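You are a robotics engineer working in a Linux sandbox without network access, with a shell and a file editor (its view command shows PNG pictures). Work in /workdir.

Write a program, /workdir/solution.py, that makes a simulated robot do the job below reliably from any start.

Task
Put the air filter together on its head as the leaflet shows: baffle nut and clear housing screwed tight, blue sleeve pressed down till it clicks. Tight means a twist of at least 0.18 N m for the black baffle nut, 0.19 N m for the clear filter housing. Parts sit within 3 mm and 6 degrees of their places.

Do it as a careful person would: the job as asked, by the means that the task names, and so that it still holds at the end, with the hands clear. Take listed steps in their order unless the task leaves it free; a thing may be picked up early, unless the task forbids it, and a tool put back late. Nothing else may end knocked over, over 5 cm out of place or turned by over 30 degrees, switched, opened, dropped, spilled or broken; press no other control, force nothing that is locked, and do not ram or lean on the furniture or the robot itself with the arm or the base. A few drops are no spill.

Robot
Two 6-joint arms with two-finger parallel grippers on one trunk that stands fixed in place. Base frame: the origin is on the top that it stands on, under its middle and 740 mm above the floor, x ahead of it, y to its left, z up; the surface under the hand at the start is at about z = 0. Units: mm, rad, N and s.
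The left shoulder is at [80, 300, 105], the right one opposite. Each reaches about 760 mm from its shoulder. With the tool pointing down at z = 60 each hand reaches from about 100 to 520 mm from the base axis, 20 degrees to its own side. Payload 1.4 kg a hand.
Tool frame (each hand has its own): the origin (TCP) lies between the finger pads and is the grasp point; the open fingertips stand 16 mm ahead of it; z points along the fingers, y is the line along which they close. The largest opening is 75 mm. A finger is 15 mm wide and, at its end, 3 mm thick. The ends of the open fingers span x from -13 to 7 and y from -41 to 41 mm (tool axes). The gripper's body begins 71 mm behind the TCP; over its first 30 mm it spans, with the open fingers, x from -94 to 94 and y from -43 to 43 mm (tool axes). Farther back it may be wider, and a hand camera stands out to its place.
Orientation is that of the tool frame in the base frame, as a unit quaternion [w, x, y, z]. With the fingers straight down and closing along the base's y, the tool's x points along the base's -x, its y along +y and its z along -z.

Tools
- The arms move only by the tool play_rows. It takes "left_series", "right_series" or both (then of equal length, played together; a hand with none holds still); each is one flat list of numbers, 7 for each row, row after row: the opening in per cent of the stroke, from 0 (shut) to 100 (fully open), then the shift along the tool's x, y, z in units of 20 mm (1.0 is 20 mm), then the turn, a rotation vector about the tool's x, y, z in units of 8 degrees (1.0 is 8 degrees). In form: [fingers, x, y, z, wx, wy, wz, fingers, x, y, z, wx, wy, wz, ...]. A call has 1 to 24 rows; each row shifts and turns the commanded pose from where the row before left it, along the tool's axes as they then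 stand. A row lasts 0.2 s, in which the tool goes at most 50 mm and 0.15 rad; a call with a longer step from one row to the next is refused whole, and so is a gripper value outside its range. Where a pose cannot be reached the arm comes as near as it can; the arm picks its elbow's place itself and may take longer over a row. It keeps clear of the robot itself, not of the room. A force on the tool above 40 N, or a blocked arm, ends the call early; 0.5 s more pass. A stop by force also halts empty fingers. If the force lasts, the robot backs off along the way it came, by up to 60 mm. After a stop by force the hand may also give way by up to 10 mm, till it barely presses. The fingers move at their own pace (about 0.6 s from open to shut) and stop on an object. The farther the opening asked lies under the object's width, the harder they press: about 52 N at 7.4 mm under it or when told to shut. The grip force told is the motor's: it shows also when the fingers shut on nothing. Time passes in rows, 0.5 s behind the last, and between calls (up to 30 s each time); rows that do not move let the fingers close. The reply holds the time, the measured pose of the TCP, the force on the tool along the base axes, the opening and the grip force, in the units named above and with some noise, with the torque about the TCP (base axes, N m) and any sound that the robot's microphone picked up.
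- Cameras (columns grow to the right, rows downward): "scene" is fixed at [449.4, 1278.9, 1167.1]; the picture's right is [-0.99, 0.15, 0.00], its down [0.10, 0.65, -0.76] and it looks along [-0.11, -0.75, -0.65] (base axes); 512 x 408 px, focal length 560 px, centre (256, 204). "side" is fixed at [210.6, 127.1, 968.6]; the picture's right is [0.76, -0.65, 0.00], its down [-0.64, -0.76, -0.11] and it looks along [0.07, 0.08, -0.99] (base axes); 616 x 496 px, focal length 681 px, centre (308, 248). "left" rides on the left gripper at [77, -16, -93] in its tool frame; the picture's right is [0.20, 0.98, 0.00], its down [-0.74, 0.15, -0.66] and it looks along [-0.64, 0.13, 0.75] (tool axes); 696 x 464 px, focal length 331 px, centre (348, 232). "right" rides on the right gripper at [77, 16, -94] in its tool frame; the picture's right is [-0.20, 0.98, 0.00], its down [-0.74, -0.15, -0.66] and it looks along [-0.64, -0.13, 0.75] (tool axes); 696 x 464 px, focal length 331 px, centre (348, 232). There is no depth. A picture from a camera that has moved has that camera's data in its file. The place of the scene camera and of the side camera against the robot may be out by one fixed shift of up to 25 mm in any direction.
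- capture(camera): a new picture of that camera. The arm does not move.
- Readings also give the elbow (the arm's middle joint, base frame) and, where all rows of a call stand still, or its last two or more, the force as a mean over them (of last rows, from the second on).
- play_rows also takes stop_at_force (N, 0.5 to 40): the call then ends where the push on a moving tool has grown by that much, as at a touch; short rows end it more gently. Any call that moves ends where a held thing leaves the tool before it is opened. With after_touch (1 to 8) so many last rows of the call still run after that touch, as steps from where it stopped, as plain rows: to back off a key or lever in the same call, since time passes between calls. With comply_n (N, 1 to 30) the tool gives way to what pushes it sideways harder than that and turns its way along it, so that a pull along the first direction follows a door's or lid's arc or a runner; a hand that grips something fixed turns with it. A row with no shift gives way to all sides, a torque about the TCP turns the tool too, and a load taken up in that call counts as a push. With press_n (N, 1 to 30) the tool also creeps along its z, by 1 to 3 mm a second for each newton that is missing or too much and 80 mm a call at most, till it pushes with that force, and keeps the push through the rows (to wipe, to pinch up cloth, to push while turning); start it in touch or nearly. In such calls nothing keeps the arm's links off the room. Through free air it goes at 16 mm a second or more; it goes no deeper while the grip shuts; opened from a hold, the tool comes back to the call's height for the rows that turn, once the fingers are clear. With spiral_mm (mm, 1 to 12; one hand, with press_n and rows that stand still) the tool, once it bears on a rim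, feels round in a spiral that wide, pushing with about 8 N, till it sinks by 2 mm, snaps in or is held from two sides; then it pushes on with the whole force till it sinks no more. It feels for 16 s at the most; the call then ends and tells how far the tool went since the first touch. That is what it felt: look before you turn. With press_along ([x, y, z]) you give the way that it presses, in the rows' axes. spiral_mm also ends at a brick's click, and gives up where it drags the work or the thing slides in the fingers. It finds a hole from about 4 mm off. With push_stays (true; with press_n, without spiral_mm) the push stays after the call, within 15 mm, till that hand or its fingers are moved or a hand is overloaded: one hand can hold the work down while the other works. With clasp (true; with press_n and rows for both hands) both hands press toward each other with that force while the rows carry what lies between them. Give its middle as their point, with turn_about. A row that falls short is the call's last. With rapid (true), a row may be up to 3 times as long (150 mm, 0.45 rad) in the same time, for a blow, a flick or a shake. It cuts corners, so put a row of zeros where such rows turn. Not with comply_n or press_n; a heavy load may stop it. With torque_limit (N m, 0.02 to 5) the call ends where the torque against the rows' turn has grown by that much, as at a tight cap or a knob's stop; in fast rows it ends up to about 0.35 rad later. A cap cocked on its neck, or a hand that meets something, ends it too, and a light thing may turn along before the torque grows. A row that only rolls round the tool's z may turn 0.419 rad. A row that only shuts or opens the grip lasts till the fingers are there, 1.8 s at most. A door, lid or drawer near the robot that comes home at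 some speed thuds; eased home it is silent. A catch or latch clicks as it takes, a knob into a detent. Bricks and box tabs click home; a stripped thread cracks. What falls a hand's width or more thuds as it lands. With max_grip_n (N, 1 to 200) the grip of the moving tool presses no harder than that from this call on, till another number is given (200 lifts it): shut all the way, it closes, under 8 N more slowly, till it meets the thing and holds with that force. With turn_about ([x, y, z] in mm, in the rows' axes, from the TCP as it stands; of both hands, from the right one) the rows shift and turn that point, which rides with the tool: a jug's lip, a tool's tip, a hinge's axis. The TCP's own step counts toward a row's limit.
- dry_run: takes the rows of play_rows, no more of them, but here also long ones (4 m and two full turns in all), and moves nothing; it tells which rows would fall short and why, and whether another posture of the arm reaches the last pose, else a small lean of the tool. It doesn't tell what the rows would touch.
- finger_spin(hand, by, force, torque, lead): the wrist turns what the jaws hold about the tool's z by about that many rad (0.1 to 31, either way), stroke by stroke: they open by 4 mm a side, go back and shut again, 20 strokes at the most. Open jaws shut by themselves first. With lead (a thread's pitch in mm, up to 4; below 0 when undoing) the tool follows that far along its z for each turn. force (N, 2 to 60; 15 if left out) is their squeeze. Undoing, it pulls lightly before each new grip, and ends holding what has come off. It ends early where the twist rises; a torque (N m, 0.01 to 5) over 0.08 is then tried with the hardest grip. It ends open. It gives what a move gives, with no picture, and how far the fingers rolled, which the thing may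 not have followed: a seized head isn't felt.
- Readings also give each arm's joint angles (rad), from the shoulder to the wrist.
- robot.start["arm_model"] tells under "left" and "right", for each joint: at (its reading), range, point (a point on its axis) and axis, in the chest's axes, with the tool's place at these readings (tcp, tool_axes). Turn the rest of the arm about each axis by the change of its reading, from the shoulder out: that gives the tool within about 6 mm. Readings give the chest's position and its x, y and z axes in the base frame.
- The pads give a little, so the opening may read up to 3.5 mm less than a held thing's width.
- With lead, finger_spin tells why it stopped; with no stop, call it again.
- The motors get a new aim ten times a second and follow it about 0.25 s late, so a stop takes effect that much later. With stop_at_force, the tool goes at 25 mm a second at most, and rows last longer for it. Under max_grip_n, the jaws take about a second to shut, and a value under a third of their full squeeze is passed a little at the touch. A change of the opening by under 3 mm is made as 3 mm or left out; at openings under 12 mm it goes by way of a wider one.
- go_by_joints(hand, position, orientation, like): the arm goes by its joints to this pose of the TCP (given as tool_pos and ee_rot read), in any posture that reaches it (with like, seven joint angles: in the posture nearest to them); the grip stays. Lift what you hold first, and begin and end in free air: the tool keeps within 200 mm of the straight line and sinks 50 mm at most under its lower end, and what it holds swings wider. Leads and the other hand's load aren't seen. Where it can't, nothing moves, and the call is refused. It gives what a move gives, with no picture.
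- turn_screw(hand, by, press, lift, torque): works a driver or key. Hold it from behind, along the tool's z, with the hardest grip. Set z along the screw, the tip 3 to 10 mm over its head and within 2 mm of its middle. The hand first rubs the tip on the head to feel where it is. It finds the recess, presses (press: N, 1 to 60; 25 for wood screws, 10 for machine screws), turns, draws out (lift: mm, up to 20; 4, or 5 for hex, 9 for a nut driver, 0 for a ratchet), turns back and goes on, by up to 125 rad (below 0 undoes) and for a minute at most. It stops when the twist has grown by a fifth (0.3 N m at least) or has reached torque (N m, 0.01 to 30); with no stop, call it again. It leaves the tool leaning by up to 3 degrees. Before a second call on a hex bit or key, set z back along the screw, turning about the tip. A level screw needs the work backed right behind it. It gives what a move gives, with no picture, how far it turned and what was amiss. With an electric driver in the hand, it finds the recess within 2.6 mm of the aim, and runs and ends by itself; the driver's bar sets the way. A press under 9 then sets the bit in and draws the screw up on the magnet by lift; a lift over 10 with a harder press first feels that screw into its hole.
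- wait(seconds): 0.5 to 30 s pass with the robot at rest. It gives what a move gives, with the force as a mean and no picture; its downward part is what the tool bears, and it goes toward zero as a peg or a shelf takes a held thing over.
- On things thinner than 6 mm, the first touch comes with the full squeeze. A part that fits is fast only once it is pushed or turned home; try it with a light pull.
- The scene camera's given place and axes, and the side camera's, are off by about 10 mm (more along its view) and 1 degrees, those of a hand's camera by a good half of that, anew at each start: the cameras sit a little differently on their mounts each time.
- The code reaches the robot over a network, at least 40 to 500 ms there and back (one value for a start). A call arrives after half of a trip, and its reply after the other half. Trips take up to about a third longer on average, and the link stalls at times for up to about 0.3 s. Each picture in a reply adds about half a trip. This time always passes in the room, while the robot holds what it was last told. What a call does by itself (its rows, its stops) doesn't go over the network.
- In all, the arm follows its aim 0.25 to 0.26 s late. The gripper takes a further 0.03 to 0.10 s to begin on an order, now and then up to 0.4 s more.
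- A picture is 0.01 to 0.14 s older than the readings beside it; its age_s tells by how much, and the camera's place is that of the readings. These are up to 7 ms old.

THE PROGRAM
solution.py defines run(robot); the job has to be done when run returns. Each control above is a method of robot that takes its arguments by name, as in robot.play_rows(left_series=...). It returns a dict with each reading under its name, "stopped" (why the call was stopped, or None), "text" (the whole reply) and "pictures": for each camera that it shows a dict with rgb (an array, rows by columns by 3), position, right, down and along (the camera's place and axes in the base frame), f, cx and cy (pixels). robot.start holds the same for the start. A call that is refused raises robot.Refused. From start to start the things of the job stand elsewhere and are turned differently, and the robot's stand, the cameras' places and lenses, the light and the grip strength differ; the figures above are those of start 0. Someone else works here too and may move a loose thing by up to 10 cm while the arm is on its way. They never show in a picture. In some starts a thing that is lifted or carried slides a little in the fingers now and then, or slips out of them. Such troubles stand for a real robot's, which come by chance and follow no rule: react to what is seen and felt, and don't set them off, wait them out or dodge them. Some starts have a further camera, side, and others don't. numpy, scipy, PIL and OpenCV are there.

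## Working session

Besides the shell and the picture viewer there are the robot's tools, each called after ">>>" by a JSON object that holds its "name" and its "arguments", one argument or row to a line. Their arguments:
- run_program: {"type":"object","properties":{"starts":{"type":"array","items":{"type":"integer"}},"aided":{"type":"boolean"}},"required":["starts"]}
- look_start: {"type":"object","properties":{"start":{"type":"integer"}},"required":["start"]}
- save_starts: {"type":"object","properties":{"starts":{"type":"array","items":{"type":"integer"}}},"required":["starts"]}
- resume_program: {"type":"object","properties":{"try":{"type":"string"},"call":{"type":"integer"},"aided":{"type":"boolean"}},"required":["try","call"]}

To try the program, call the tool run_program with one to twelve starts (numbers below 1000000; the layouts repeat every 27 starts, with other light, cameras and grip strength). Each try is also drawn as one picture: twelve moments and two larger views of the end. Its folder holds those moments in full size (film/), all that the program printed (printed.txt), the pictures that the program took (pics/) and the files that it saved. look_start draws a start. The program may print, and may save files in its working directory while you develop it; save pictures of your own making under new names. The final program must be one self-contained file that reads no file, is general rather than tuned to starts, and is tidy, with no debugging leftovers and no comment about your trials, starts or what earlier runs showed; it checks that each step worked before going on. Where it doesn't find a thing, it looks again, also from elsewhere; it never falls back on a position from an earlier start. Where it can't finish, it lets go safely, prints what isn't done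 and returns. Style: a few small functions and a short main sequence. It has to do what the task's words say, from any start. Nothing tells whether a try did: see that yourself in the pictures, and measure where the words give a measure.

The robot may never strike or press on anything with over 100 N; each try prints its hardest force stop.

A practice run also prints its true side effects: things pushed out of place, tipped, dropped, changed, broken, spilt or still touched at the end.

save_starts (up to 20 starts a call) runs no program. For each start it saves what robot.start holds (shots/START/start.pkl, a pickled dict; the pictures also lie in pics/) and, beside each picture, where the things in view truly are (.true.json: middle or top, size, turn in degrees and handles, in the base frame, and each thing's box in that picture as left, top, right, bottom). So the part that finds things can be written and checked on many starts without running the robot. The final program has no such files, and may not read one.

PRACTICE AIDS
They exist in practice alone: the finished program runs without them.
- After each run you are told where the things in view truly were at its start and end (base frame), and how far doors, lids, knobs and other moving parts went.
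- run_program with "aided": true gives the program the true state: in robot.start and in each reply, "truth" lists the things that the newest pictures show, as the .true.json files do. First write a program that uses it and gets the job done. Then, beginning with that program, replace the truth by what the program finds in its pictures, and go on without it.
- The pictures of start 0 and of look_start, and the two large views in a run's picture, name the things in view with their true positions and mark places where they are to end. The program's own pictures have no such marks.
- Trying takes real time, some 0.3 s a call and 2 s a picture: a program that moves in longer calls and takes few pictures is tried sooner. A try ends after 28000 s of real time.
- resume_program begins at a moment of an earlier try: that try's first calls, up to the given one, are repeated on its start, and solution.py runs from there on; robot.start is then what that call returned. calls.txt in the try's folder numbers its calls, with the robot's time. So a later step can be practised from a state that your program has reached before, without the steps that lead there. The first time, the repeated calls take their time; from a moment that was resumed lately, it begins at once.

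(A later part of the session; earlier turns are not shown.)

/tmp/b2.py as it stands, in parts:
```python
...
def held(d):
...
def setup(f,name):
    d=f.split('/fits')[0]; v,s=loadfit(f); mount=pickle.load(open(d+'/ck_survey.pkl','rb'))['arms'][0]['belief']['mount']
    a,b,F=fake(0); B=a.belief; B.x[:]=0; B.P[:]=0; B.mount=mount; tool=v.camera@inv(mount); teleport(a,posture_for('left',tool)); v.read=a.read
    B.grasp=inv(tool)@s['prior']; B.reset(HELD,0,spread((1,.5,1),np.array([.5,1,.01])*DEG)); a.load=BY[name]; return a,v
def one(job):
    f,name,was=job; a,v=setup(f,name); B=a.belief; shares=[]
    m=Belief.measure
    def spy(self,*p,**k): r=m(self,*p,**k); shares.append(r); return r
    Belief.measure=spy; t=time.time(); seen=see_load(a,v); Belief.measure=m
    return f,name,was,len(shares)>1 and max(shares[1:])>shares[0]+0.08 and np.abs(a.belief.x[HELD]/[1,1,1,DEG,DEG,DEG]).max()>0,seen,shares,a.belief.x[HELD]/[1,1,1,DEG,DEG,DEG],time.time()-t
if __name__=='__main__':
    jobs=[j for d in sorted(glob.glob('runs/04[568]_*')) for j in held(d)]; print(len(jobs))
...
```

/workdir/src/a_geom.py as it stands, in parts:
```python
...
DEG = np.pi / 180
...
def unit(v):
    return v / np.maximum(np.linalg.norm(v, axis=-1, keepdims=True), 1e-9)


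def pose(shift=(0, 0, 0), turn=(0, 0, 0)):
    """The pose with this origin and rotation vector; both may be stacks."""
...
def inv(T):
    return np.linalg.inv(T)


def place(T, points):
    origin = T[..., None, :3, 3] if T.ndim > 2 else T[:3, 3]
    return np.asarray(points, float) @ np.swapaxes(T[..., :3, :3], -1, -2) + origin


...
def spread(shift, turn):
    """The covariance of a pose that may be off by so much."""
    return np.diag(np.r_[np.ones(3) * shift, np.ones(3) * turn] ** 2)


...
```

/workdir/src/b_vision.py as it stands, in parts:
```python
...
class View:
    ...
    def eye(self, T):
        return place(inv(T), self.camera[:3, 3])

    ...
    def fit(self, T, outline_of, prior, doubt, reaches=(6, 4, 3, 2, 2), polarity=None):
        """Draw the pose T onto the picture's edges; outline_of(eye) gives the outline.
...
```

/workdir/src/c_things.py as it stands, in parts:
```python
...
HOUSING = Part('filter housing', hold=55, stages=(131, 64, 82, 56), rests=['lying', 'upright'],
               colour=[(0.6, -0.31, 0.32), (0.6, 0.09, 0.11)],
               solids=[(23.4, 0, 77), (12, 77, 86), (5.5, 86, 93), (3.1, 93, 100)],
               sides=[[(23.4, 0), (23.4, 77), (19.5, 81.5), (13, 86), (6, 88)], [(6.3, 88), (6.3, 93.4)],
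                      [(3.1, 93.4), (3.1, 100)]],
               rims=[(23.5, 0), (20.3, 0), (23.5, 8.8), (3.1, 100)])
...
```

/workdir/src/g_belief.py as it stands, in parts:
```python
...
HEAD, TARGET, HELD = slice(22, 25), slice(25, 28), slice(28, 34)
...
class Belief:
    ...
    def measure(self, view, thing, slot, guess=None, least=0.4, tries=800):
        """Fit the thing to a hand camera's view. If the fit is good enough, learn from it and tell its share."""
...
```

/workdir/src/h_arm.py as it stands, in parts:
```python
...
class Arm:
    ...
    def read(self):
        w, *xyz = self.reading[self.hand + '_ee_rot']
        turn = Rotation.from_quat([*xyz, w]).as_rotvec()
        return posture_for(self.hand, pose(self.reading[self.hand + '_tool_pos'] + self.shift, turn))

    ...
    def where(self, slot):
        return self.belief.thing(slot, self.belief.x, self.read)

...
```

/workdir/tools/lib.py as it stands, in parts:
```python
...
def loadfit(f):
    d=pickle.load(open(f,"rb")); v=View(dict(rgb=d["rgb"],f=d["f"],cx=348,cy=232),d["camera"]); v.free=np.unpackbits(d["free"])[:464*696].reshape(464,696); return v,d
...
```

View /workdir/view/s.png

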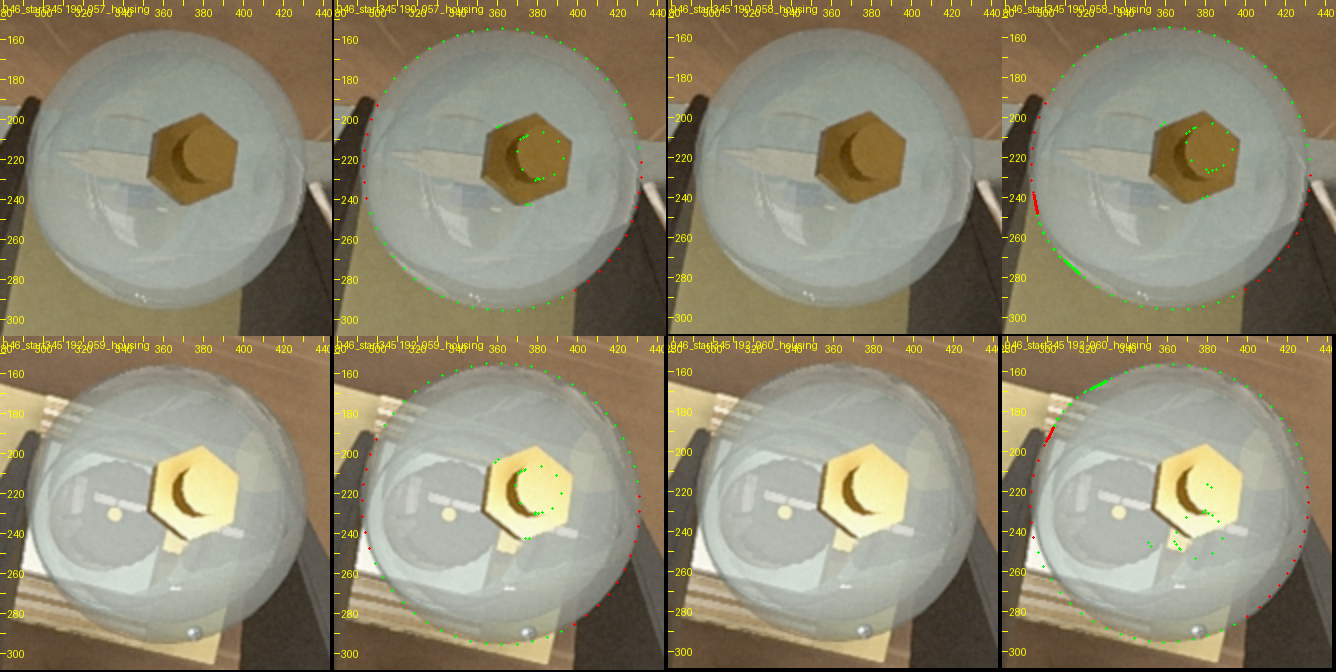

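```bash
cd /workdir && cat src/c_things.py; sed -n 330,400p runs/046_start345/log.txt | cut -c1-170
```

```text
# ---------------------------------------------------------------- the things of the job

WORKPLACE = np.array([330., 100, 0])


class Part:
    """A body of revolution. solids are cylinders (radius, low, high); sides are its profiles and rims its round
    edges, both as (radius, z). It is gripped at the height hold. stages tells how high its lower face stands when it
    is clear of the stack, about to touch its guide, caught by that guide, and seated."""
    boxes = ()

    def __init__(self, name, hold, stages, rests, colour, solids, sides, rims):
        self.name, self.hold, self.colour = name, hold, np.float32(colour)
        self.last_seen, self.setbacks, self.was_at_head = WORKPLACE, 0, False
        self.entry, self.touch, self.caught, self.seat = stages
        self.solids, self.sides, self.rims = solids, sides, rims
        self.radius, self.height = solids[0][0], solids[-1][2]
        self.hull = np.concatenate([circle(r, z, r / 2.5)[:, 0] for r, *ends in solids for z in ends])
        ways = {'upright': np.eye(4), 'lying': frame((-self.height / 2, 0, self.radius), X, -Z),
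                'flipped': frame(self.height * Z, -Z, X)}
        self.rests = [ways[rest] for rest in rests]

    def outline(self, eye):
        step = self.radius / 9
        lines = np.concatenate([circle(r, z, step) for r, z in self.rims] + [flanks(p, eye, step) for p in self.sides])
        return lines[~hidden(lines[:, 0], eye, cylinders=self.solids)]

    def balls(self, T):
        """Small balls that fill the part's shape at this pose."""
        rims = [circle(r - 4, z, 12)[:, 0] for r, low, high in self.solids if r > 4
                for z in np.linspace(low + 4, high - 4, 2 + high // 30)]
        return balls(place(T, np.concatenate(rims)), 4)


RING = Part('swirl ring', hold=3, stages=(124, 109, 98, 66), rests=['upright'],
            colour=[(0.82, -0.24, 0.3), (0.35, 0.09, 0.13)], solids=[(16.5, 0, 10)],
            sides=[], rims=[(12.15, 10), (6.3, 10)])
ELEMENT = Part('filter element', hold=20, stages=(124, 109, 98, 76), rests=['upright', 'lying'],
               colour=[(0.35, 0.03, -0.34), (0.55, 0.12, 0.2)], solids=[(13, 0, 32)],
               sides=[[(13, 0), (13, 32)]], rims=[(13, 0.3), (13, 31.7), (6.3, 31.8), (6.3, 0.2)])
NUT = Part('baffle nut', hold=2.5, stages=(125, 116.5, 116, 108), rests=['upright', 'lying', 'flipped'],
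           colour=[(-0.28, -0.23, 0.3), (0.4, 0.08, 0.1)], solids=[(15.7, 0, 9), (14, 9, 12)],
           sides=[[(15.7, 0), (15.7, 9)]], rims=[(15.7, 0), (15.7, 9), (14, 12), (3.2, 12), (3.2, 0)])
HOUSING = Part('filter housing', hold=55, stages=(131, 64, 82, 56), rests=['lying', 'upright'],
               colour=[(0.6, -0.31, 0.32), (0.6, 0.09, 0.11)],
               solids=[(23.4, 0, 77), (12, 77, 86), (5.5, 86, 93), (3.1, 93, 100)],
               sides=[[(23.4, 0), (23.4, 77), (19.5, 81.5), (13, 86), (6, 88)], [(6.3, 88), (6.3, 93.4)],
                      [(3.1, 93.4), (3.1, 100)]],
               rims=[(23.5, 0), (20.3, 0), (23.5, 8.8), (3.1, 100)])
SLEEVE = Part('guard sleeve', hold=50, stages=(166, 80, 66, 56), rests=['upright', 'lying'],
              colour=[(-0.15, -0.5, 0.7), (0.9, 0.2, 0.22)], solids=[(27.3, 0, 62)],
              sides=[[(27.3, 0), (27.3, 62)]], rims=[(27.3, 0), (27.3, 62), (23.9, 62), (23.9, 0)])
PARTS = RING, ELEMENT, NUT, HOUSING, SLEEVE
STUD_TOP, COLLAR = 114, 8.8
SNUG, TIGHT = 0.12, 0.3


class Fixture:
    """The filter head in its plywood cradle, with the parts that are mounted on it so far."""
    name, radius, rests = 'filter head', 55, [np.eye(4)]
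    colour = np.float32([(0.72, -0.2, 0.08), (0.35, 0.07, 0.13)])
    boxes = [((-70, -50, 0), (70, 50, 18)), ((-27, -27, 0), (27, 27, 56)), ((-32, 28, 0), (32, 46, 40.5)),
             ((-32, -46, 0), (32, -28, 40.5)), ((-52, -8, 28), (52, 8, 44))]
    hull = np.concatenate([grid(*zip(*box)) for box in boxes])
    edges = np.concatenate(
        [rectangle((-70, -50), (70, 50), 18, 4), rectangle((-26.8, -26.8), (26.8, 26.8), 56, 3), circle(19.4, 66.2, 3),
         rectangle((-32, 28), (32, 46), 40.5, 5), rectangle((-32, -46), (32, -28), 40.5, 5)]
        + [circle(3.5, 18, 2.5, centre) for centre in grid((-58, 58), (-38, 38))])

    def __init__(self):
        self.mounted = ()

    @property
    def solids(self):
        own = [(19.5, 56, 66), (5.85, 66, 107), (3, 107, STUD_TOP)]
        return own + [(r, low + part.seat, high + part.seat) for part in self.mounted for r, low, high in part.solids]

    def outline(self, eye):
        lines = np.concatenate([self.edges, flanks([(5.85, 66), (5.85, 104)], eye, 2)])
        return lines[~hidden(lines[:, 0], eye, self.boxes, self.solids)]


FIXTURE = Fixture()


def on_head(part, is_there):
    FIXTURE.mounted = PARTS[:PARTS.index(part) + bool(is_there)]


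# ---------------------------------------------------------------- a gripper as its own camera sees it

# The right hand mirrors the left. FINGER_EDGES are the left one's, in tool axes, with y from the finger's pad.
SIDES = {'left': 1, 'right': -1}
MOUNTS = {hand: frame((77.5, -16.2 * side, -93.25), (-0.643, 0.133 * side, 0.754), (0.2025 * side, 0.979, 0))
          for hand, side in SIDES.items()}
FINGER_EDGES = {
    -1: np.array([(-51.7, 2.4, -36.5), (-17.3, 0, 1.7), (-4.3, 0, 15.8), (6.8, 0, 15.8), (6.1, 2.9, 15.8),
                  (6.6, 7.5, -11.5), (6.6, 25.1, -53.4), (6.4, 25.3, -58.9)]),
    1: np.array([(-50.0, 2.2, -34.3), (-16.9, 0, 2.2), (-4.5, 0, 15.8), (6.8, 0, 15.8), (6.5, 2.7, 15.1),
                 (6.6, 7.3, -11.1), (6.5, 22.9, -47.9), (5.8, 23.7, -62.6)])}
CARRIAGE = grid((-90, 8), (-64, 64), (-100, -60))


def finger_corners(hand, opening):
    return [(edge + opening / 2 * Y) * [1, side * SIDES[hand], 1] for side, edge in FINGER_EDGES.items()]


def finger_outline(hand, opening):
    lines = []
    for corners in finger_corners(hand, opening):
        outward = np.sign(corners[-1, 1]) * Y
        outs = (-X - outward, Z - X - outward, Z - outward, X + Z, X + Z + outward, X + Z + outward, X + outward)
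        lines += [segment(a, b, out) for a, b, out in zip(corners, corners[1:], outs)]
    return np.concatenate(lines)


def fit_mount(picture, hand, opening):
    """The hand camera's pose in the tool frame, from where it sees the fingers, and the fit's quality."""
    view, outline = View(picture, MOUNTS[hand]), finger_outline(hand, opening)
    shifts = pose(grid(*[np.arange(-18, 19, 3)] * 3))
    at, normal = view.trace(shifts, outline)
    level = np.log(view.smooth.mean(2) + 10)
    seen = view.sample(view.free, at + 5 * normal) * view.sample(view.free, at - 5 * normal)
    contrast = np.clip(view.sample(level, at + 5 * normal) - view.sample(level, at - 5 * normal), -0.5, 0.5)
    best = shifts[np.argmax((contrast * seen).sum(1) / np.maximum(seen.sum(1), 60))]
    fit = view.fit(best, lambda eye: outline, np.eye(4), spread(8, 0.5 * DEG), (10, 8, 6, 4, 3, 2, 2), unit(np.ones(3)))
    return inv(fit.pose) @ view.camera, fit.share


def hand_view(picture, hand, tool, mount, opening):
    """The view of a hand camera, with the fingers and their carriage masked."""
    view = View(picture, tool @ mount)
    for corners in finger_corners(hand, opening):
        root = corners[-1] * [1, 1, 0] - 62 * Z
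        view.cover(tool, np.vstack([corners[:6], corners[5] * [1, 1, 0] - 20 * Z]))
        view.cover(tool, np.vstack([corners[[0, 5, 6, 7]], root, corners[0] - [25, 0, 25]]))
    view.cover(tool, CARRIAGE)
    return view
  measure filter housing share 0.71 [-0.21 -0.11 -0.01  0.07  0.07  0.01] chi 1
  measure filter housing share 0.70 [ 0.08 -0.13 -8.04 -0.08 -0.44 -0.  ] chi 3
  measure filter head share 0.72 [-1.32  0.86 -0.12  0.13  0.19 -0.03] chi 2
align miss [  0.57  -0.18 131.44]
CHECKPOINT over_housing call 207
#208 t=418 l play_r1  [233.3  68.6 190.6] rel [  0.   -0.8 126.6] F 0.3 -2.3 2.1 M 0.08 0.04 0.0 op 46.1 43.6  
#209 t=418 l play_r1  [233.9  68.8 186.8] rel [ -0.5  -1.3 122.8] F -0.5 -3.4 1.6 M 0.03 -0.04 0.03 op 46.1 44.1  
#210 t=419 l play_r1  [232.9  69.  184.1] rel [ -0.4  -0.7 120.1] F -0.2 -2.3 3.8 M 0.04 0.11 -0.04 op 46.1 43.8  
#211 t=420 l play_r1  [234.6  69.1 183.3] rel [  0.   -3.1 119.3] F -2.7 2.2 6.4 M 0.0 0.16 0.0 op 46.1 43.4  
#212 t=437 l play_r2 press_n=5 spiral_mm=4 [228.3  66.4 181.4] rel [ -2.7  -1.3 118.2] F -0.2 -2.7 6.1 M -0.01 -0.24 0.02 op 46.1 44.2  {'the left tool went since the fir
#213 t=442 l play_r24 press_n=4 [227.3  66.7 181.2] rel [ -2.7  -0.1 117.9] F -0.2 -0.6 6.8 M 0.0 -0.09 0.02 op 46.1 43.7  
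TROUBLE filter housing it did not go on
#214 t=444 l play_r3  [219.4  68.3 185.2] rel [ -0.8  13.  121.2] F 0.1 1.1 -2.0 M -0.05 -0.08 0.01 op 46.1 43.6  
travel left [ 1.41 -0.06  1.79  1.37  2.13 -1.66] 2 short 0
#215 t=445 l play_r1  [232.6  68.7 195.6] rel [ -0.7   0.5 131.5] F -1.0 0.2 -3.4 M -0.08 -0.09 0.04 op 46.1 43.9  
  measure filter housing share 0.72 [ 0.17 -0.14  0.03  0.1  -0.08 -0.  ] chi 1
  measure filter housing share 0.75 [ 0.48 -0.19 -0.21  0.03 -0.37  0.  ] chi 0
  measure filter head share 0.70 [-1.33 -2.64  1.57 -0.45  0.23  0.07] chi 2
align miss [  0.14   2.12 129.98]
#217 t=446 l play_r1  [231.5  68.3 194.9] rel [ -0.6   2.1 130.8] F 0.5 2.9 -2.6 M -0.02 0.03 0.02 op 46.1 43.9  
#218 t=447 l play_r1  [232.9  69.3 195. ] rel [  0.5  -0.  131. ] F -0.1 -3.9 0.8 M -0.02 0.05 0.0 op 46.1 43.6  
  measure filter housing share 0.70 [-0.11 -0.05 -0.03  0.06  0.03  0.  ] chi 0
  measure filter housing share 0.69 [-0.76  0.13  0.07  0.12  0.59  0.  ] chi 0
  measure filter head share 0.75 [-0.13 -0.14  0.17 -0.02  0.03 -0.02] chi 0
align miss [  0.53   0.02 130.79]
CHECKPOINT over_housing call 219
#220 t=448 l play_r1  [232.7  68.5 191.7] rel [ -0.6   0.1 127.6] F -0.4 -0.4 1.0 M 0.04 0.05 0.02 op 46.1 43.9  
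#221 t=449 l play_r1  [232.7  69.8 185.7] rel [  0.9   0.2 121.7] F -0.7 -3.2 1.5 M 0.05 0.05 0.01 op 46.1 44.0  
#222 t=450 l play_r1  [234.5  69.1 183.5] rel [  0.1  -2.6 119.5] F -1.1 -1.5 3.3 M 0.05 0.1 0.0 op 46.1 44.1  
#223 t=450 l play_r1  [236.4  68.9 182.9] rel [ -0.3  -5.1 119. ] F -2.5 -1.8 6.2 M 0.02 0.01 0.04 op 46.1 43.9  
#224 t=461 l play_r2 press_n=5 spiral_mm=4 [239.5  71.2 128.4] rel [  1.9 -14.1  65.5] F -0.8 0.7 0.3 M 0.03 -0.04 0.02 op 46.1 43.6 stopped in row 2 (left hand): it sank
#225 t=463 l play_r5 press_n=4 [240.1  71.1 122.3] rel [  1.8 -15.6  59.6] F -6.4 -2.7 9.6 M 0.06 0.36 0.01 op 46.1 43.6  
#226 t=464 l play_r3 press_n=4 [240.   70.8 122.6] rel [  1.5 -15.5  59.9] F -0.8 1.8 2.5 M 0.04 -0.01 0.01 op 46.1 43.0  
#227 t=465 l play_r1 max_grip_n=60 [239.4  71.1 119.8]  F -0.3 -0.7 0.9 M 0.01 -0.03 0.05 op 65.1 0.1  
way out [21.71 23.27 20.15] [7.41 8.16 7.1 ]
#228 t=466 l play_r5  [239.8  71.  197.5]  F 1.4 -0.2 -1.9 M -0.02 -0.03 -0.02 op 65.1 0.0  
travel left [ 1.48 -0.4   2.09  1.06  2.04 -1.13] 2 short 0
#229 t=469 l play_r7  [195.9  95.1 185.6]  F 0.8 2.1 -0.7 M 0.0 -0.04 -0.03 op 65.1 0.1  
  measure filter head share 0.86 [-0.18 -1.25  1.5  -0.13  0.16  0.07] chi 1
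INSPECT filter housing 0.66 [-0.07 -0.38 59.01  0.25 -0.11  0.  ]
STROKE 0.0 240.00000000000003
#231 t=470 l play_r1 max_grip_n=60 [195.  95. 184.]  F 0.4 0.5 -0.6 M 0.06 -0.02 0.01 op 65.1 0.1  
way out [ 0.91  0.91 21.61] [8.71 8.71 7.86]
travel left [ 0.82 -0.22  1.81  1.3   1.57  1.95] 4 short 0
#232 t=475 l play_r24  [198.   83.8 195.1]  F 1.9 -2.6 2.7 M 0.06 0.01 -0.04 op 65.1 0.2  
#233 t=478 l play_r8  [230.6  77.5 188.9]  F -0.4 -2.4 1.6 M 0.04 -0.03 -0.01 op 65.1 0.1  
#234 t=479 l play_r4  [237.6  69.9 127.2]  F -3.1 2.3 -1.8 M -0.01 -0.03 0.03 op 65.1 0.1  
#235 t=480 l play_r1  [237.6  69.3 120.6]  F 0.4 0.6 1.2 M 0.0 0.05 -0.03 op 65.1 0.1  
  measure filter head share 0.69 [-1.61  2.12 -0.88  0.41  0.32 -0.03] chi 4
#237 t=481 l play_r1  [238.8  69.6 119.5]  F 0.0 1.6 1.0 M 0.03 0.0 0.0 op 65.1 0.1  
CHECKPOINT stroke_housing call 237
#238 t=483 l play_r1 max_grip_n=25 [238.6  69.5 118.2]  F -2.8 4.3 -0.5 M -0.01 0.01 -0.01 op 45.7 20.7  
#239 t=489 l play_r24 torque_limit=0.12 [237.9  70.3 118.4]  F 2.8 -5.4 0.5 M 0.18 0.01 0.08 op 45.7 20.8  
#240 t=492 l play_r12 torque_limit=0.12 [239.6  70.2 117.6]  F 0.1 -1.7 -0.1 M -0.4 -0.14 0.06 op 45.7 20.6  
#241 t=493 l play_r1 max_grip_n=60 [239.3  69.5 118. ]  F 0.2 -1.2 -1.6 M -0.03 -0.01 0.05 op 64.8 0.1  
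#242 t=498 l play_r24  [236.4  68.5 119.9]  F 2.2 -2.7 0.1 M -0.02 0.0 0.0 op 64.8 0.1  
#243 t=500 l play_r6  [236.8  68.1 120.1]  F 3.1 -2.9 1.3 M 0.07 0.03 -0.02 op 64.8 0.1  
#244 t=501 l play_r1  [239.   69.3 120.3]  F 2.5 -3.5 0.4 M 0.06 0.03 0.02 op 64.8 0.1  
#245 t=503 l play_r1 max_grip_n=25 [238.4  70.4 120.9]  F 3.2 -2.8 4.0 M 0.19 0.32 -0.07 op 46.1 21.7  
#246 t=513 l play_r24 torque_limit=0.12 [238.6  69.9 120.6]  F 1.3 -2.7 2.9 M -0.03 -0.25 0.07 op 45.7 22.7  
#247 t=516 l play_r12 torque_limit=0.12 [239.   70.6 119.9]  F -1.2 -0.5 4.0 M -0.42 -0.03 0.04 op 45.7 21.6  
#248 t=517 l play_r1 max_grip_n=60 [239.6  70.1 119.1]  F -1.6 1.8 -1.5 M 0.0 0.0 0.05 op 64.8 0.0  
#249 t=523 l play_r24  [239.2  68.9 119.8]  F -1.2 1.9 -2.2 M -0.05 0.0 -0.06 op 64.8 0.0  
#250 t=525 l play_r6  [240.1  69.2 120.6]  F -1.0 1.4 -2.3 M -0.04 -0.03 -0.04 op 64.8 0.1  
#251 t=527 l play_r1 max_grip_n=25 [238.4  70.  120.8]  F -4.4 3.1 -0.1 M -0.25 -0.28 0.05 op 46.2 21.9  
#252 t=532 l play_r24 torque_limit=0.12 [238.3  69.8 120.8]  F 3.9 -6.3 6.5 M 0.09 0.45 0.1 op 46.2 21.2  
#253 t=535 l play_r12 torque_limit=0.12 [239.3  70.5 120.1]  F -0.2 -1.2 2.3 M -0.44 -0.04 0.08 op 46.2 21.7  
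#254 t=536 l play_r1 max_grip_n=60 [239.7  69.5 119.8]  F 1.4 -2.5 1.1 M 0.02 0.01 0.03 op 65.3 0.0  
#255 t=542 l play_r24  [238.7  68.3 120.7]  F 3.7 -3.7 1.7 M 0.04 0.04 -0.03 op 65.3 0.0  
#256 t=544 l play_r7  [240.1  68.8 119.6]  F 1.2 0.7 -1.8 M -0.05 -0.05 -0.08 op 65.3 0.1  
#257 t=546 l play_r1 max_grip_n=25 [238.4  70.2 119.7]  F 3.0 -2.1 4.0 M 0.3 0.31 -0.02 op 46.2 21.2  
```

```bash
cd /workdir && cat > /tmp/b3.py <<'EOF'
exec(open('/tmp/b2.py').read().split("if __name__")[0])
BASE=list(HOUSING.rims)
VAR={'base':[], 'tip3':2*[(3.1,100)], 'tip3hex':2*[(3.1,100)]+[(6.1,93.4)], 'tip3hex2':2*[(3.1,100)]+2*[(6.1,93.4)], 'hex':[(6.1,93.4)], 'tip2hex':[(3.1,100),(6.1,93.4)]}
def two(job):
    HOUSING.rims=BASE+VAR[job[1]]
    return one(job[0])
if __name__=='__main__':
    jobs=[j for d in sorted(glob.glob('runs/04[34568]_*')) for j in held(d) if j[1]=='housing']; print(len(jobs))
    for v in VAR:
        with Pool(2) as P: R=P.map(two,[(j,v) for j in jobs])
        f=np.array([r[5][0] for r in R])
        print(v,'firm pct',np.percentile(f,[1,5,25,50,75]).round(2),'slid',sum(r[3] for r in R))
        for r in R:
            if not r[4] or (r[3] and np.abs(r[6]).max()>2.5): print('   ',r[0][5:-12].replace('/fits/',' '),'was',int(r[2]),'seen',int(r[4]),np.round(r[5],2),r[6][[0,2,4]].round(1))
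EOF
python3 /tmp/b3.py
```

```text
221
base firm pct [0.   0.47 0.59 0.65 0.72] slid 11
    044_start318 244_078 was 0 seen 1 [0.   0.5  0.51] [ 4.1  2.9 -2.6]
    044_start321 220_063 was 1 seen 1 [0.53 0.68] [ 3.3  0.2 -2.3]
    046_start334 257_065 was 1 seen 1 [0.   0.51 0.63] [-9.2 -0.9  0.1]
    046_start344 217_067 was 0 seen 1 [0.48 0.57] [-0.2 -2.9 -2. ]
    046_start347 196_058 was 1 seen 1 [0.41 0.55 0.55] [ 4.2 -1.5 -4.5]
    048_start360 239_063 was 0 seen 1 [0.   0.   0.71] [ 30.1  -1.9 -19. ]
    048_start360 242_066 was 0 seen 1 [0.   0.48 0.69] [ 30.3  -1.9 -19.1]
tip3 firm pct [0.   0.46 0.57 0.64 0.71] slid 11
    043_start307 246_069 was 0 seen 1 [0.57 0.65] [-1.7 -2.6  1.4]
    044_start315 191_056 was 0 seen 1 [0.58 0.67] [ 3.   1.6 -2. ]
    044_start321 220_063 was 1 seen 1 [0.54 0.68] [ 3.4  0.2 -2.4]
    045_start335 198_055 was 1 seen 1 [0.52 0.75] [ 4.2 -0.1 -2.8]
    046_start334 257_065 was 1 seen 1 [0.   0.63] [-8.9 -0.8 -0.3]
    048_start360 239_063 was 0 seen 1 [0.   0.   0.72] [ 30.   -1.9 -18.9]
    048_start360 242_066 was 0 seen 1 [0.   0.   0.72] [ 30.2  -1.8 -19.1]
tip3hex firm pct [0.   0.45 0.55 0.61 0.68] slid 12
    044_start315 191_056 was 0 seen 1 [0.53 0.67] [ 3.1  1.4 -2.1]
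    044_start318 244_078 was 0 seen 1 [0.   0.48 0.48] [ 4.1  2.7 -2.6]
    044_start321 220_063 was 1 seen 1 [0.52 0.66] [ 3.4  0.2 -2.4]
    046_start334 257_065 was 1 seen 1 [0.   0.49 0.61] [-9.1 -0.8 -0. ]
    048_start360 239_063 was 0 seen 1 [0.   0.   0.67] [ 30.1  -1.9 -19. ]
    048_start360 242_066 was 0 seen 1 [0.   0.   0.66] [ 30.2  -1.8 -19.1]
tip3hex2 firm pct [0.   0.43 0.54 0.59 0.67] slid 11
    044_start321 220_063 was 1 seen 1 [0.52 0.64] [ 3.3  0.2 -2.3]
    046_start334 257_065 was 1 seen 1 [0.   0.54 0.54] [-9.2 -0.9  0. ]
    046_start344 217_067 was 0 seen 1 [0.42 0.53 0.51] [-0.2 -2.7 -1.8]
    048_start360 239_063 was 0 seen 1 [0.  0.  0.6] [ 30.3  -1.8 -19.2]
    048_start360 242_066 was 0 seen 1 [0.   0.   0.61] [ 30.9  -1.7 -20.4]
hex firm pct [0.   0.46 0.57 0.62 0.69] slid 10
    044_start315 191_056 was 0 seen 1 [0.56 0.7 ] [ 3.2  1.4 -2.1]
    044_start321 220_063 was 1 seen 1 [0.52 0.66] [ 3.2  0.1 -2.2]
    046_start334 257_065 was 1 seen 1 [0.   0.56] [-9.  -0.8 -0.3]
    046_start347 196_058 was 1 seen 1 [0.   0.52 0.52] [ 4.1 -0.4 -3.9]
    048_start360 239_063 was 0 seen 1 [0.   0.   0.66] [ 30.2  -1.9 -19. ]
    048_start360 242_066 was 0 seen 1 [0.   0.   0.64] [ 30.3  -1.9 -19.1]
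tip2hex firm pct [0.   0.45 0.56 0.61 0.69] slid 9
    044_start315 191_056 was 0 seen 1 [0.54 0.68] [ 3.1  1.4 -2. ]
    044_start318 244_078 was 0 seen 1 [0.   0.48 0.47] [ 4.   2.4 -2.6]
    044_start321 220_063 was 1 seen 1 [0.51 0.66] [ 3.4  0.2 -2.3]
    044_start322 199_060 was 1 seen 1 [0.53 0.6  0.64] [ 2.1 -4.1 -1.5]
    046_start334 257_065 was 1 seen 1 [0.   0.57] [-8.9 -0.8 -0.3]
    048_start359 215_058 was 0 seen 1 [0.49 0.54 0.61] [ 4.9  0.6 -3.1]
    048_start360 239_063 was 0 seen 1 [0.   0.   0.67] [ 30.1  -1.9 -19. ]
    048_start360 242_066 was 0 seen 1 [0.   0.   0.63] [ 30.2  -1.8 -19.1]
```

```bash
cd /workdir && cat > /tmp/b4.py <<'EOF'
exec(open('/tmp/b2.py').read().split("if __name__")[0])
BASE=list(HOUSING.rims)
VAR={'base':[], 'tip3':2*[(3.1,100)], 'tip3hex':2*[(3.1,100)]+[(6.1,93.4)], 'tip5':4*[(3.1,100)]}
def two(job):
    HOUSING.rims=BASE+VAR[job[1]]
    f,name,was=job[0]; a,v=setup(f,name); B=a.belief
    b=copy.deepcopy(B); firm=b.measure(v,HOUSING,HELD,least=0); out=[]
    pads=place(inv(a.where(HELD))@a.tool,8*Z)
    for ang in (-20,-13,-7,7,13,20):
      for piv in (78,pads[2]):
        b=copy.deepcopy(B); b.P[HELD,HELD]+=spread((5,.1,5),(0,.15,0))
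        g=a.where(HELD)@pose(piv*Z)@pose(turn=ang*DEG*Y)@pose(-piv*Z)
        s=b.measure(v,HOUSING,HELD,guess=g,least=0); out.append((s,*(b.x[HELD]/[1,1,1,DEG,DEG,DEG])[[0,2,4]]))
    return f,firm,np.array(out)
if __name__=='__main__':
    jobs=[j for d in sorted(glob.glob('runs/04[34568]_*')) for j in held(d) if j[1]=='housing' and not j[2] and 'start360' not in j[0] and not ('start345' in j[0] and int(j[0].split('/')[-1][:3])>192)]; print(len(jobs))
    for v in VAR:
        with Pool(2) as P: R=P.map(two,[(j,v) for j in jobs])
        m=np.array([max([s-firm for s,x,z,t in o if abs(x)>6],default=-1) for f,firm,o in R])
        print(v,'margin pct',np.percentile(m,[50,75,90,97,100]).round(2),'n>0.08',(m>0.08).sum(),'n>0',(m>0).sum())
EOF
python3 /tmp/b4.py
```

```text
184
base margin pct [-0.28 -0.18 -0.04  0.05  0.28] n>0.08 3 n>0 12
tip3 margin pct [-0.27 -0.16 -0.06  0.02  0.1 ] n>0.08 2 n>0 10
tip3hex margin pct [-0.25 -0.15 -0.09 -0.    0.04] n>0.08 0 n>0 6
tip5 margin pct [-0.25 -0.15 -0.06  0.03  0.14] n>0.08 2 n>0 9
```

```bash
cd /workdir && cat tools/lib.py | head -70; cat src/d_find.py
```

```text
import glob,sys,pickle,json
sys.path[:0]=['/workdir/tools']
for _f in sorted(glob.glob('/workdir/src/[a-y]_*.py')): exec(compile(open(_f).read(),_f,'exec'))
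from common import start, truth
from zoom import zoom
from sheet import sheet
from PIL import Image
np.set_printoptions(precision=2,suppress=True,linewidth=170)
def loadpic(path):
    p=json.load(open(path[:-4]+'.json')); p['rgb']=np.array(Image.open(path).convert('RGB')); return p
def draw(view,items,box=None,k=2,gamma=0.8):
    im=(255*(np.clip(view.rgb,0,255)/255)**gamma).astype(np.uint8); marks=[]
    for it in items:
        T,o=it[:2]; uv=view.project(T,o[:,0] if o.ndim==3 else o); fr=view.sample(view.free,uv)
        marks+=[(u,v,(it[2] if len(it)>2 else 'lime') if f else 'red') for (u,v),f in zip(uv,fr)]
    return zoom(im,box or (0,0,im.shape[1],im.shape[0]),k,marks=marks)
def toolpose(r,h):
    q=r[h+'_ee_rot']; return pose(r[h+'_tool_pos'],Rotation.from_quat([q[1],q[2],q[3],q[0]]).as_rotvec())
NAMES={'white swirl ring':RING,'bronze filter element':ELEMENT,'black baffle nut':NUT,'clear filter housing':HOUSING,'blue guard sleeve':SLEEVE}
def snaps(d,h='left'): return [pickle.load(open(f,'rb')) for f in sorted(glob.glob(f'{d}/snap_{h}_*.pkl'))]
def survey_views(d):
    S=snaps(d); ms=[fit_mount(s['pic'],s['r']['left_opening'],1) for s in S[:3]]; m=max(ms,key=lambda m:m[1])[0]
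    return [hand_view(s['pic'],toolpose(s['r'],'left'),m,s['r']['left_opening'],1) if s['cam']=='left' else View(s['pic']) for s in S[3:]],ms
def true_pose(t):
    p=NAMES[t['name']]
    if t['tilt']<45: return pose(np.array(t['centre'])-p.height/2*Z)
    a=np.array([np.cos(t['yaw']*DEG),np.sin(t['yaw']*DEG),0]); return frame(np.array(t['centre'])-50*a,a,Z)

def true_pose(t):
    p=NAMES[t['name']]
    if t['tilt']<45: return pose(np.array(t['centre'])-p.height/2*Z)
    y=(t['yaw']+SIGN*90)*DEG; a=np.array([np.cos(y),np.sin(y),0]); return frame(np.array(t['centre'])-50*a,a,Z)
SIGN=-1
def note(*a): pass
def trace(*a): pass
def keep(*a): pass
def sketch(*a): pass
def checkpoint(*a,**k): pass
_CALLS=[0]
def loadfit(f):
    d=pickle.load(open(f,"rb")); v=View(dict(rgb=d["rgb"],f=d["f"],cx=348,cy=232),d["camera"]); v.free=np.unpackbits(d["free"])[:464*696].reshape(464,696); return v,d
FIX={0:(262,118,46),1:(286,127,90),2:(325,128,45),3:(359,155,45),4:(362,164,45),5:(262,72,45),6:(362,155,45),7:(350,162,45),8:(297,95,45),9:(345,140,45),10:(280,175,45),11:(362,165,45),12:(360,157,45),13:(297,90,45),14:(322,115,45),15:(345,205,45),16:(360,130,45),17:(330,180,45),18:(345,150,45),19:(363,161,45),20:(365,155,45),21:(250,95,90),22:(292,89,45),23:(350,205,45),24:(378,178,45),25:(369,173,45),26:(400,10,0)}
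class FakeRobot:
    def __init__(s,n): s.start=start(n)
def fake(n):
    tr=truth(n); L=tr['filter leaflet']; F=FIXTURE; F.mounted=(); x,y,a=FIX[n%27]
    places={LEAFLET:on_table([*L['centre'][:2],L['yaw']*DEG])@LEAFLET_FACE,F:on_table([x,y,a*DEG])}
    for k,p in NAMES.items():
        T=true_pose(tr[k]); places[p]=T if p is not HOUSING else on_table([*tr[k]['centre'][:2],(tr[k]['yaw']-90)*DEG])@p.rests[0]
    r=FakeRobot(n); a,b=Arm(r,'left',places),Arm(r,'right',places); a.other,b.other=b,a
    stand=places[LEAFLET]@inv(LEAFLET_FACE); b.walls=[wall_behind(stand, 'right')]
    return a,b,F
def teleport(arm,q):
    T=tool_at(arm.hand,np.array(q)); x,y,z,w=Rotation.from_matrix(T[:3,:3]).as_quat()
    arm.reading=dict(arm.reading); arm.reading[arm.hand+'_tool_pos']=T[:3,3]; arm.reading[arm.hand+'_ee_rot']=[w,x,y,z]


# ---------------------------------------------------------------- finding things on the table

Sighting = namedtuple('Sighting', 'score pose rest view')


def on_table(spots):
    """Poses from rows of x, y and turn about the vertical."""
    spots = np.asarray(spots, float)
    return pose(spots * [1, 1, 0], spots[..., 2:] * Z)


def is_round(thing, rest):
    return thing is not FIXTURE and rest[2, 2] != 0


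def rest_of(part, T):
    return min(part.rests, key=lambda rest: abs(rest[2, 2] - T[2, 2]))


def middle_of(part, T):
    return place(T, part.solids[0][2] / 2 * Z)


def colour_peaks(view, likeness, thing, height, middle, reach):
    """The places within reach of the middle that show a patch of the thing's colour and size."""
    steps = np.arange(-reach - 3 * thing.radius, reach + 3 * thing.radius, 3)
    places = grid(middle[0] + steps, middle[1] + steps, [height])
    chart = view.sample(likeness, view.project(np.eye(4), places)).reshape(len(steps), -1)
    size = thing.radius / 3
    chart = cv2.GaussianBlur(chart, (0, 0), 0.7 * size) - cv2.GaussianBlur(chart, (0, 0), 1.6 * size)
    peaks = np.flatnonzero((chart == cv2.dilate(chart, np.ones((2 * round(size) + 1,) * 2))) & (chart > 0.015))
    peaks = peaks[np.linalg.norm(places[peaks, :2] - middle[:2], axis=1) < reach]
    return places[peaks[np.argsort(-chart.flat[peaks])][:4]]


def colour_match(view, likeness, thing, T):
    """How well the thing's colour fills its outline at this pose, and stops there."""
    at, normal = view.trace(T, thing.outline(view.eye(T)))
    seen = view.sample(view.free, at) > 0
    wall = 5 * view.f / np.linalg.norm(view.eye(T)) if thing is HOUSING else 1.5
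    around = view.patch(T, thing.hull, 8) & ~view.patch(T, thing.hull, 3) & (view.free > 0)
    if seen.mean() < 0.5 or not around.any():
        return 0
    inner = np.maximum(*(view.sample(likeness, (at - depth * normal)[seen]) for depth in (1.5, wall)))
    return np.percentile(inner, 70) * (1 - likeness[around].mean()) ** 2


def belied(view, T):
    """Whether the housing's brass drain would be in view at this pose, at a place that is not yellow at all."""
    drain = np.outer(np.arange(89, 98, 2), Z) + 3 * unit(view.eye(T) * [1, 1, 0])
    at = view.project(T, drain[~hidden(drain, view.eye(T), cylinders=HOUSING.solids[:2])])
    blue = view.sample(view.contrast, at)[view.sample(view.free, at) > 0, 2] if len(at) else ()
    return len(blue) > 2 and min(blue) > 0.1


def best_fit(view, thing, rest, spot, turns):
    """The best fit of a thing that rests near the spot, turned about the vertical by about one of the turns."""
    step = max(thing.radius, 18) / 7
    across = np.arange(-5, 6) * step
    along = np.arange(-11, 12) * step if thing is HOUSING and not is_round(thing, rest) else across
    poses = on_table(grid(spot[:1], spot[1:2], turns))[:, None] @ on_table(grid(along, across, [0])) @ rest
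    blur = int(np.clip(0.5 * step * view.f / np.linalg.norm(spot - view.camera[:3, 3]), 1, 4))
    merit = np.ravel([view.agreement(P, thing.outline(view.eye(P[len(P) // 2]))[::3], blur) for P in poses])
    poses, fits = poses.reshape(-1, 4, 4), []
    for _ in range(min(len(turns), 3)):
        T = poses[merit.argmax()]
        merit[np.linalg.norm(place(poses, thing.hull[:1])[:, 0] - place(T, thing.hull[0]), axis=1) < 2.5 * step] = -1
        fits.append(view.fit(T, thing.outline, T, spread(12, 4 * DEG), (4 * blur, 3 * blur, 2 * blur, 3, 2, 2)))
    if thing is HOUSING:
        ways = [np.eye(4)] + [frame(77 * Z, -Z, X)] * (len(turns) > 3)
        others = [backed(fit.pose @ way, shift) for fit in fits for way in ways for shift in (-COLLAR, 0, COLLAR)]
        fits += [view.fit(T, thing.outline, T, spread(6, 4 * DEG), (5, 3, 2, 2)) for T in others]
        fits = [fit._replace(share=fit.share / 2) if belied(view, fit.pose) else fit for fit in fits]
    return max(fits, key=lambda fit: (fit.share - 0.3) * fit.samples)


def find(view, thing, rest, reach=520, middle=WORKPLACE):
    """The best sighting of a thing that rests on the table in the given way."""
    likeness, best = view.likeness(thing.colour), Sighting(0, None, rest, view)
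    turns = np.arange(0, 1 if is_round(thing, rest) else 360 if thing is HOUSING else 180, 7.5) * DEG
    for peak in colour_peaks(view, likeness, thing, place(rest, thing.hull)[:, 2].mean(), middle, reach):
        fit = best_fit(view, thing, rest, peak, turns)
        score = fit.share * np.sqrt(colour_match(view, likeness, thing, fit.pose))
        if score > best.score:
            best = Sighting(score, fit.pose, rest, view)
    return best


def confirm(view, part, T):
    """A sighting of the part by its outline alone, close to where it is thought to rest."""
    rest = rest_of(part, T)
    spot = T @ inv(rest)
    turns = np.arctan2(spot[1, 0], spot[0, 0]) + np.array([0] if is_round(part, rest) else [-0.1, 0, 0.1])
    fit = best_fit(view, part, rest, spot[:3, 3], turns)
    return Sighting(fit.share, fit.pose, rest, view)


def right_way_round(view, T):
    """A sighting of the nut at about T, or there end for end; the place of its bore in its outline tells which."""
    sightings = []
    for way in (T, T @ NUT.rests[-1]):
        tries = pose(grid(*[np.arange(-6, 6.1, 0.5)] * 2, [0])) @ way
        best = tries[view.agreement(tries, NUT.outline(view.eye(way))).argmax()]
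        fit = view.fit(best, NUT.outline, best, spread(1, 0.3 * DEG if T[2, 2] else 3 * DEG), (3, 2, 2))
        bore = circle(2.9, NUT.height * (view.eye(way)[2] > 0), 0.5)
        sightings.append(Sighting(fit.share + view.agreement(fit.pose, bore), fit.pose, rest_of(NUT, way), view))
        note('  side', way[:3, 2], '%.2f %.2f' % (fit.share, sightings[-1].score)); sketch(view, NUT, best, fit)  #DEV
    return max(sightings, key=lambda s: s.score)


LEAFLET_COLOUR = np.float32([(0.78, -0.21, 0.26), (0.35, 0.08, 0.09)])
LEAFLET_FACE = frame((0, -96.5, 0), (0, -265, 134), X)
LEAFLET_EDGES = rectangle((-210, 0), (210, 297), 0, 25)


def find_leaflet(near, far):
    """The pose on the table at which the leaflet's pale face best fits the views; the far ones count less at last."""
    views = [(view, view.likeness(LEAFLET_COLOUR)) for view in near + far]
    spots = grid(np.arange(150, 800, 35), np.arange(-450, 600, 35), np.arange(0, 360, 10) * DEG)
    for width, step, trust in ((28, 12, 1), (12, 4, 0.2), (5, 0, 0.2)):
        faces, merit = on_table(spots) @ LEAFLET_FACE, np.zeros(len(spots))
        edges = LEAFLET_EDGES[::2 if width > 20 else 1]
        for view, likeness in views:
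            inner, outer = (view.project(faces, edges[:, 0] + way * width * edges[:, 2]) for way in (-1, 1))
            contrast = view.sample(likeness, inner) - view.sample(likeness, outer) - 0.1
            seen = view.sample(view.free, inner) * view.sample(view.free, outer)
            facing = place(inv(faces), view.camera[None, :3, 3])[:, 0, 2] > 0
            merit += (contrast * seen).mean(1) * facing * (trust if view in far else 1)
        best = spots[np.argsort(-merit)[:4]]
        spots = (best[:, None] + grid(*[range(-2, 3)] * 3) * [step, step, step / 4 * DEG]).reshape(-1, 3)
    return on_table(best[0])
```

```bash
cd /workdir && cat > /tmp/b5.py <<'EOF'
exec(open('/tmp/b2.py').read().split("if __name__")[0])
BASE=list(HOUSING.rims)
def kinds(d):
    H={j[0] for j in held(d)}; out=[]
    for f in sorted(glob.glob(d+'/fits/*housing.pkl')):
        if f not in H: out.append(f)
    return out
def two(f):
    v,s=loadfit(f); T=s.get('pose')
    if T is None: return None
    o=[]
    for extra in ([],2*[(3.1,100)]+[(6.1,93.4)]):
        HOUSING.rims=BASE+extra
        o.append(v.fit(T,HOUSING.outline,T,spread(1,1*DEG),(3,2,2)).share)
    up=abs(unit(v.eye(T)-90*Z)[2])
    return f,T[2,3],T[2,2],up,*o
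if __name__=='__main__':
    jobs=[j for d in sorted(glob.glob('runs/04[68]_*')) for j in kinds(d)]; print(len(jobs), loadfit(jobs[0])[1].keys())
    with Pool(2) as P: R=[r for r in P.map(two,jobs) if r]
    A=np.array([r[1:] for r in R])
    for name,m in (('lying',(abs(A[:,1])<.5)&(A[:,3]>.4)),('on head',(A[:,1]>.9)&(A[:,0]>50)&(A[:,0]<70)),('standing',(A[:,1]>.9)&(A[:,0]<10)&(A[:,3]>.4))):
        print(name,m.sum(),np.percentile(A[m,3],[0,5,50]).round(2),np.percentile(A[m,4],[0,5,50]).round(2))
EOF
python3 /tmp/b5.py
```

```text
336 dict_keys(['rgb', 'f', 'camera', 'free', 'prior', 'pose', 'share'])
lying 228 [0.41 0.54 0.69] [0.37 0.52 0.68]
on head 50 [0.25 0.49 0.63] [0.22 0.5  0.61]Traceback (most recent call last):
  File "/tmp/b5.py", line 22, in <module>
    print(name,m.sum(),np.percentile(A[m,3],[0,5,50]).round(2),np.percentile(A[m,4],[0,5,50]).round(2))
                       ~~~~~~~~~~~~~^^^^^^^^^^^^^^^^^
    return _quantile_unchecked(
        a, q, axis, out, overwrite_input, method, keepdims, weights)
    return _ureduce(a,
                    func=_quantile_ureduce_func,
    ...<5 lines>...
                    overwrite_input=overwrite_input,
                    method=method)
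    r = func(a, **kwargs)
    result = _quantile(arr,
                       quantiles=q,
    ...<2 lines>...
                       out=out,
                       weights=wgt)
    slices_having_nans = np.isnan(arr[-1, ...])
                                  ~~~^^^^^^^^^
IndexError: index -1 is out of bounds for axis 0 with size 0
```

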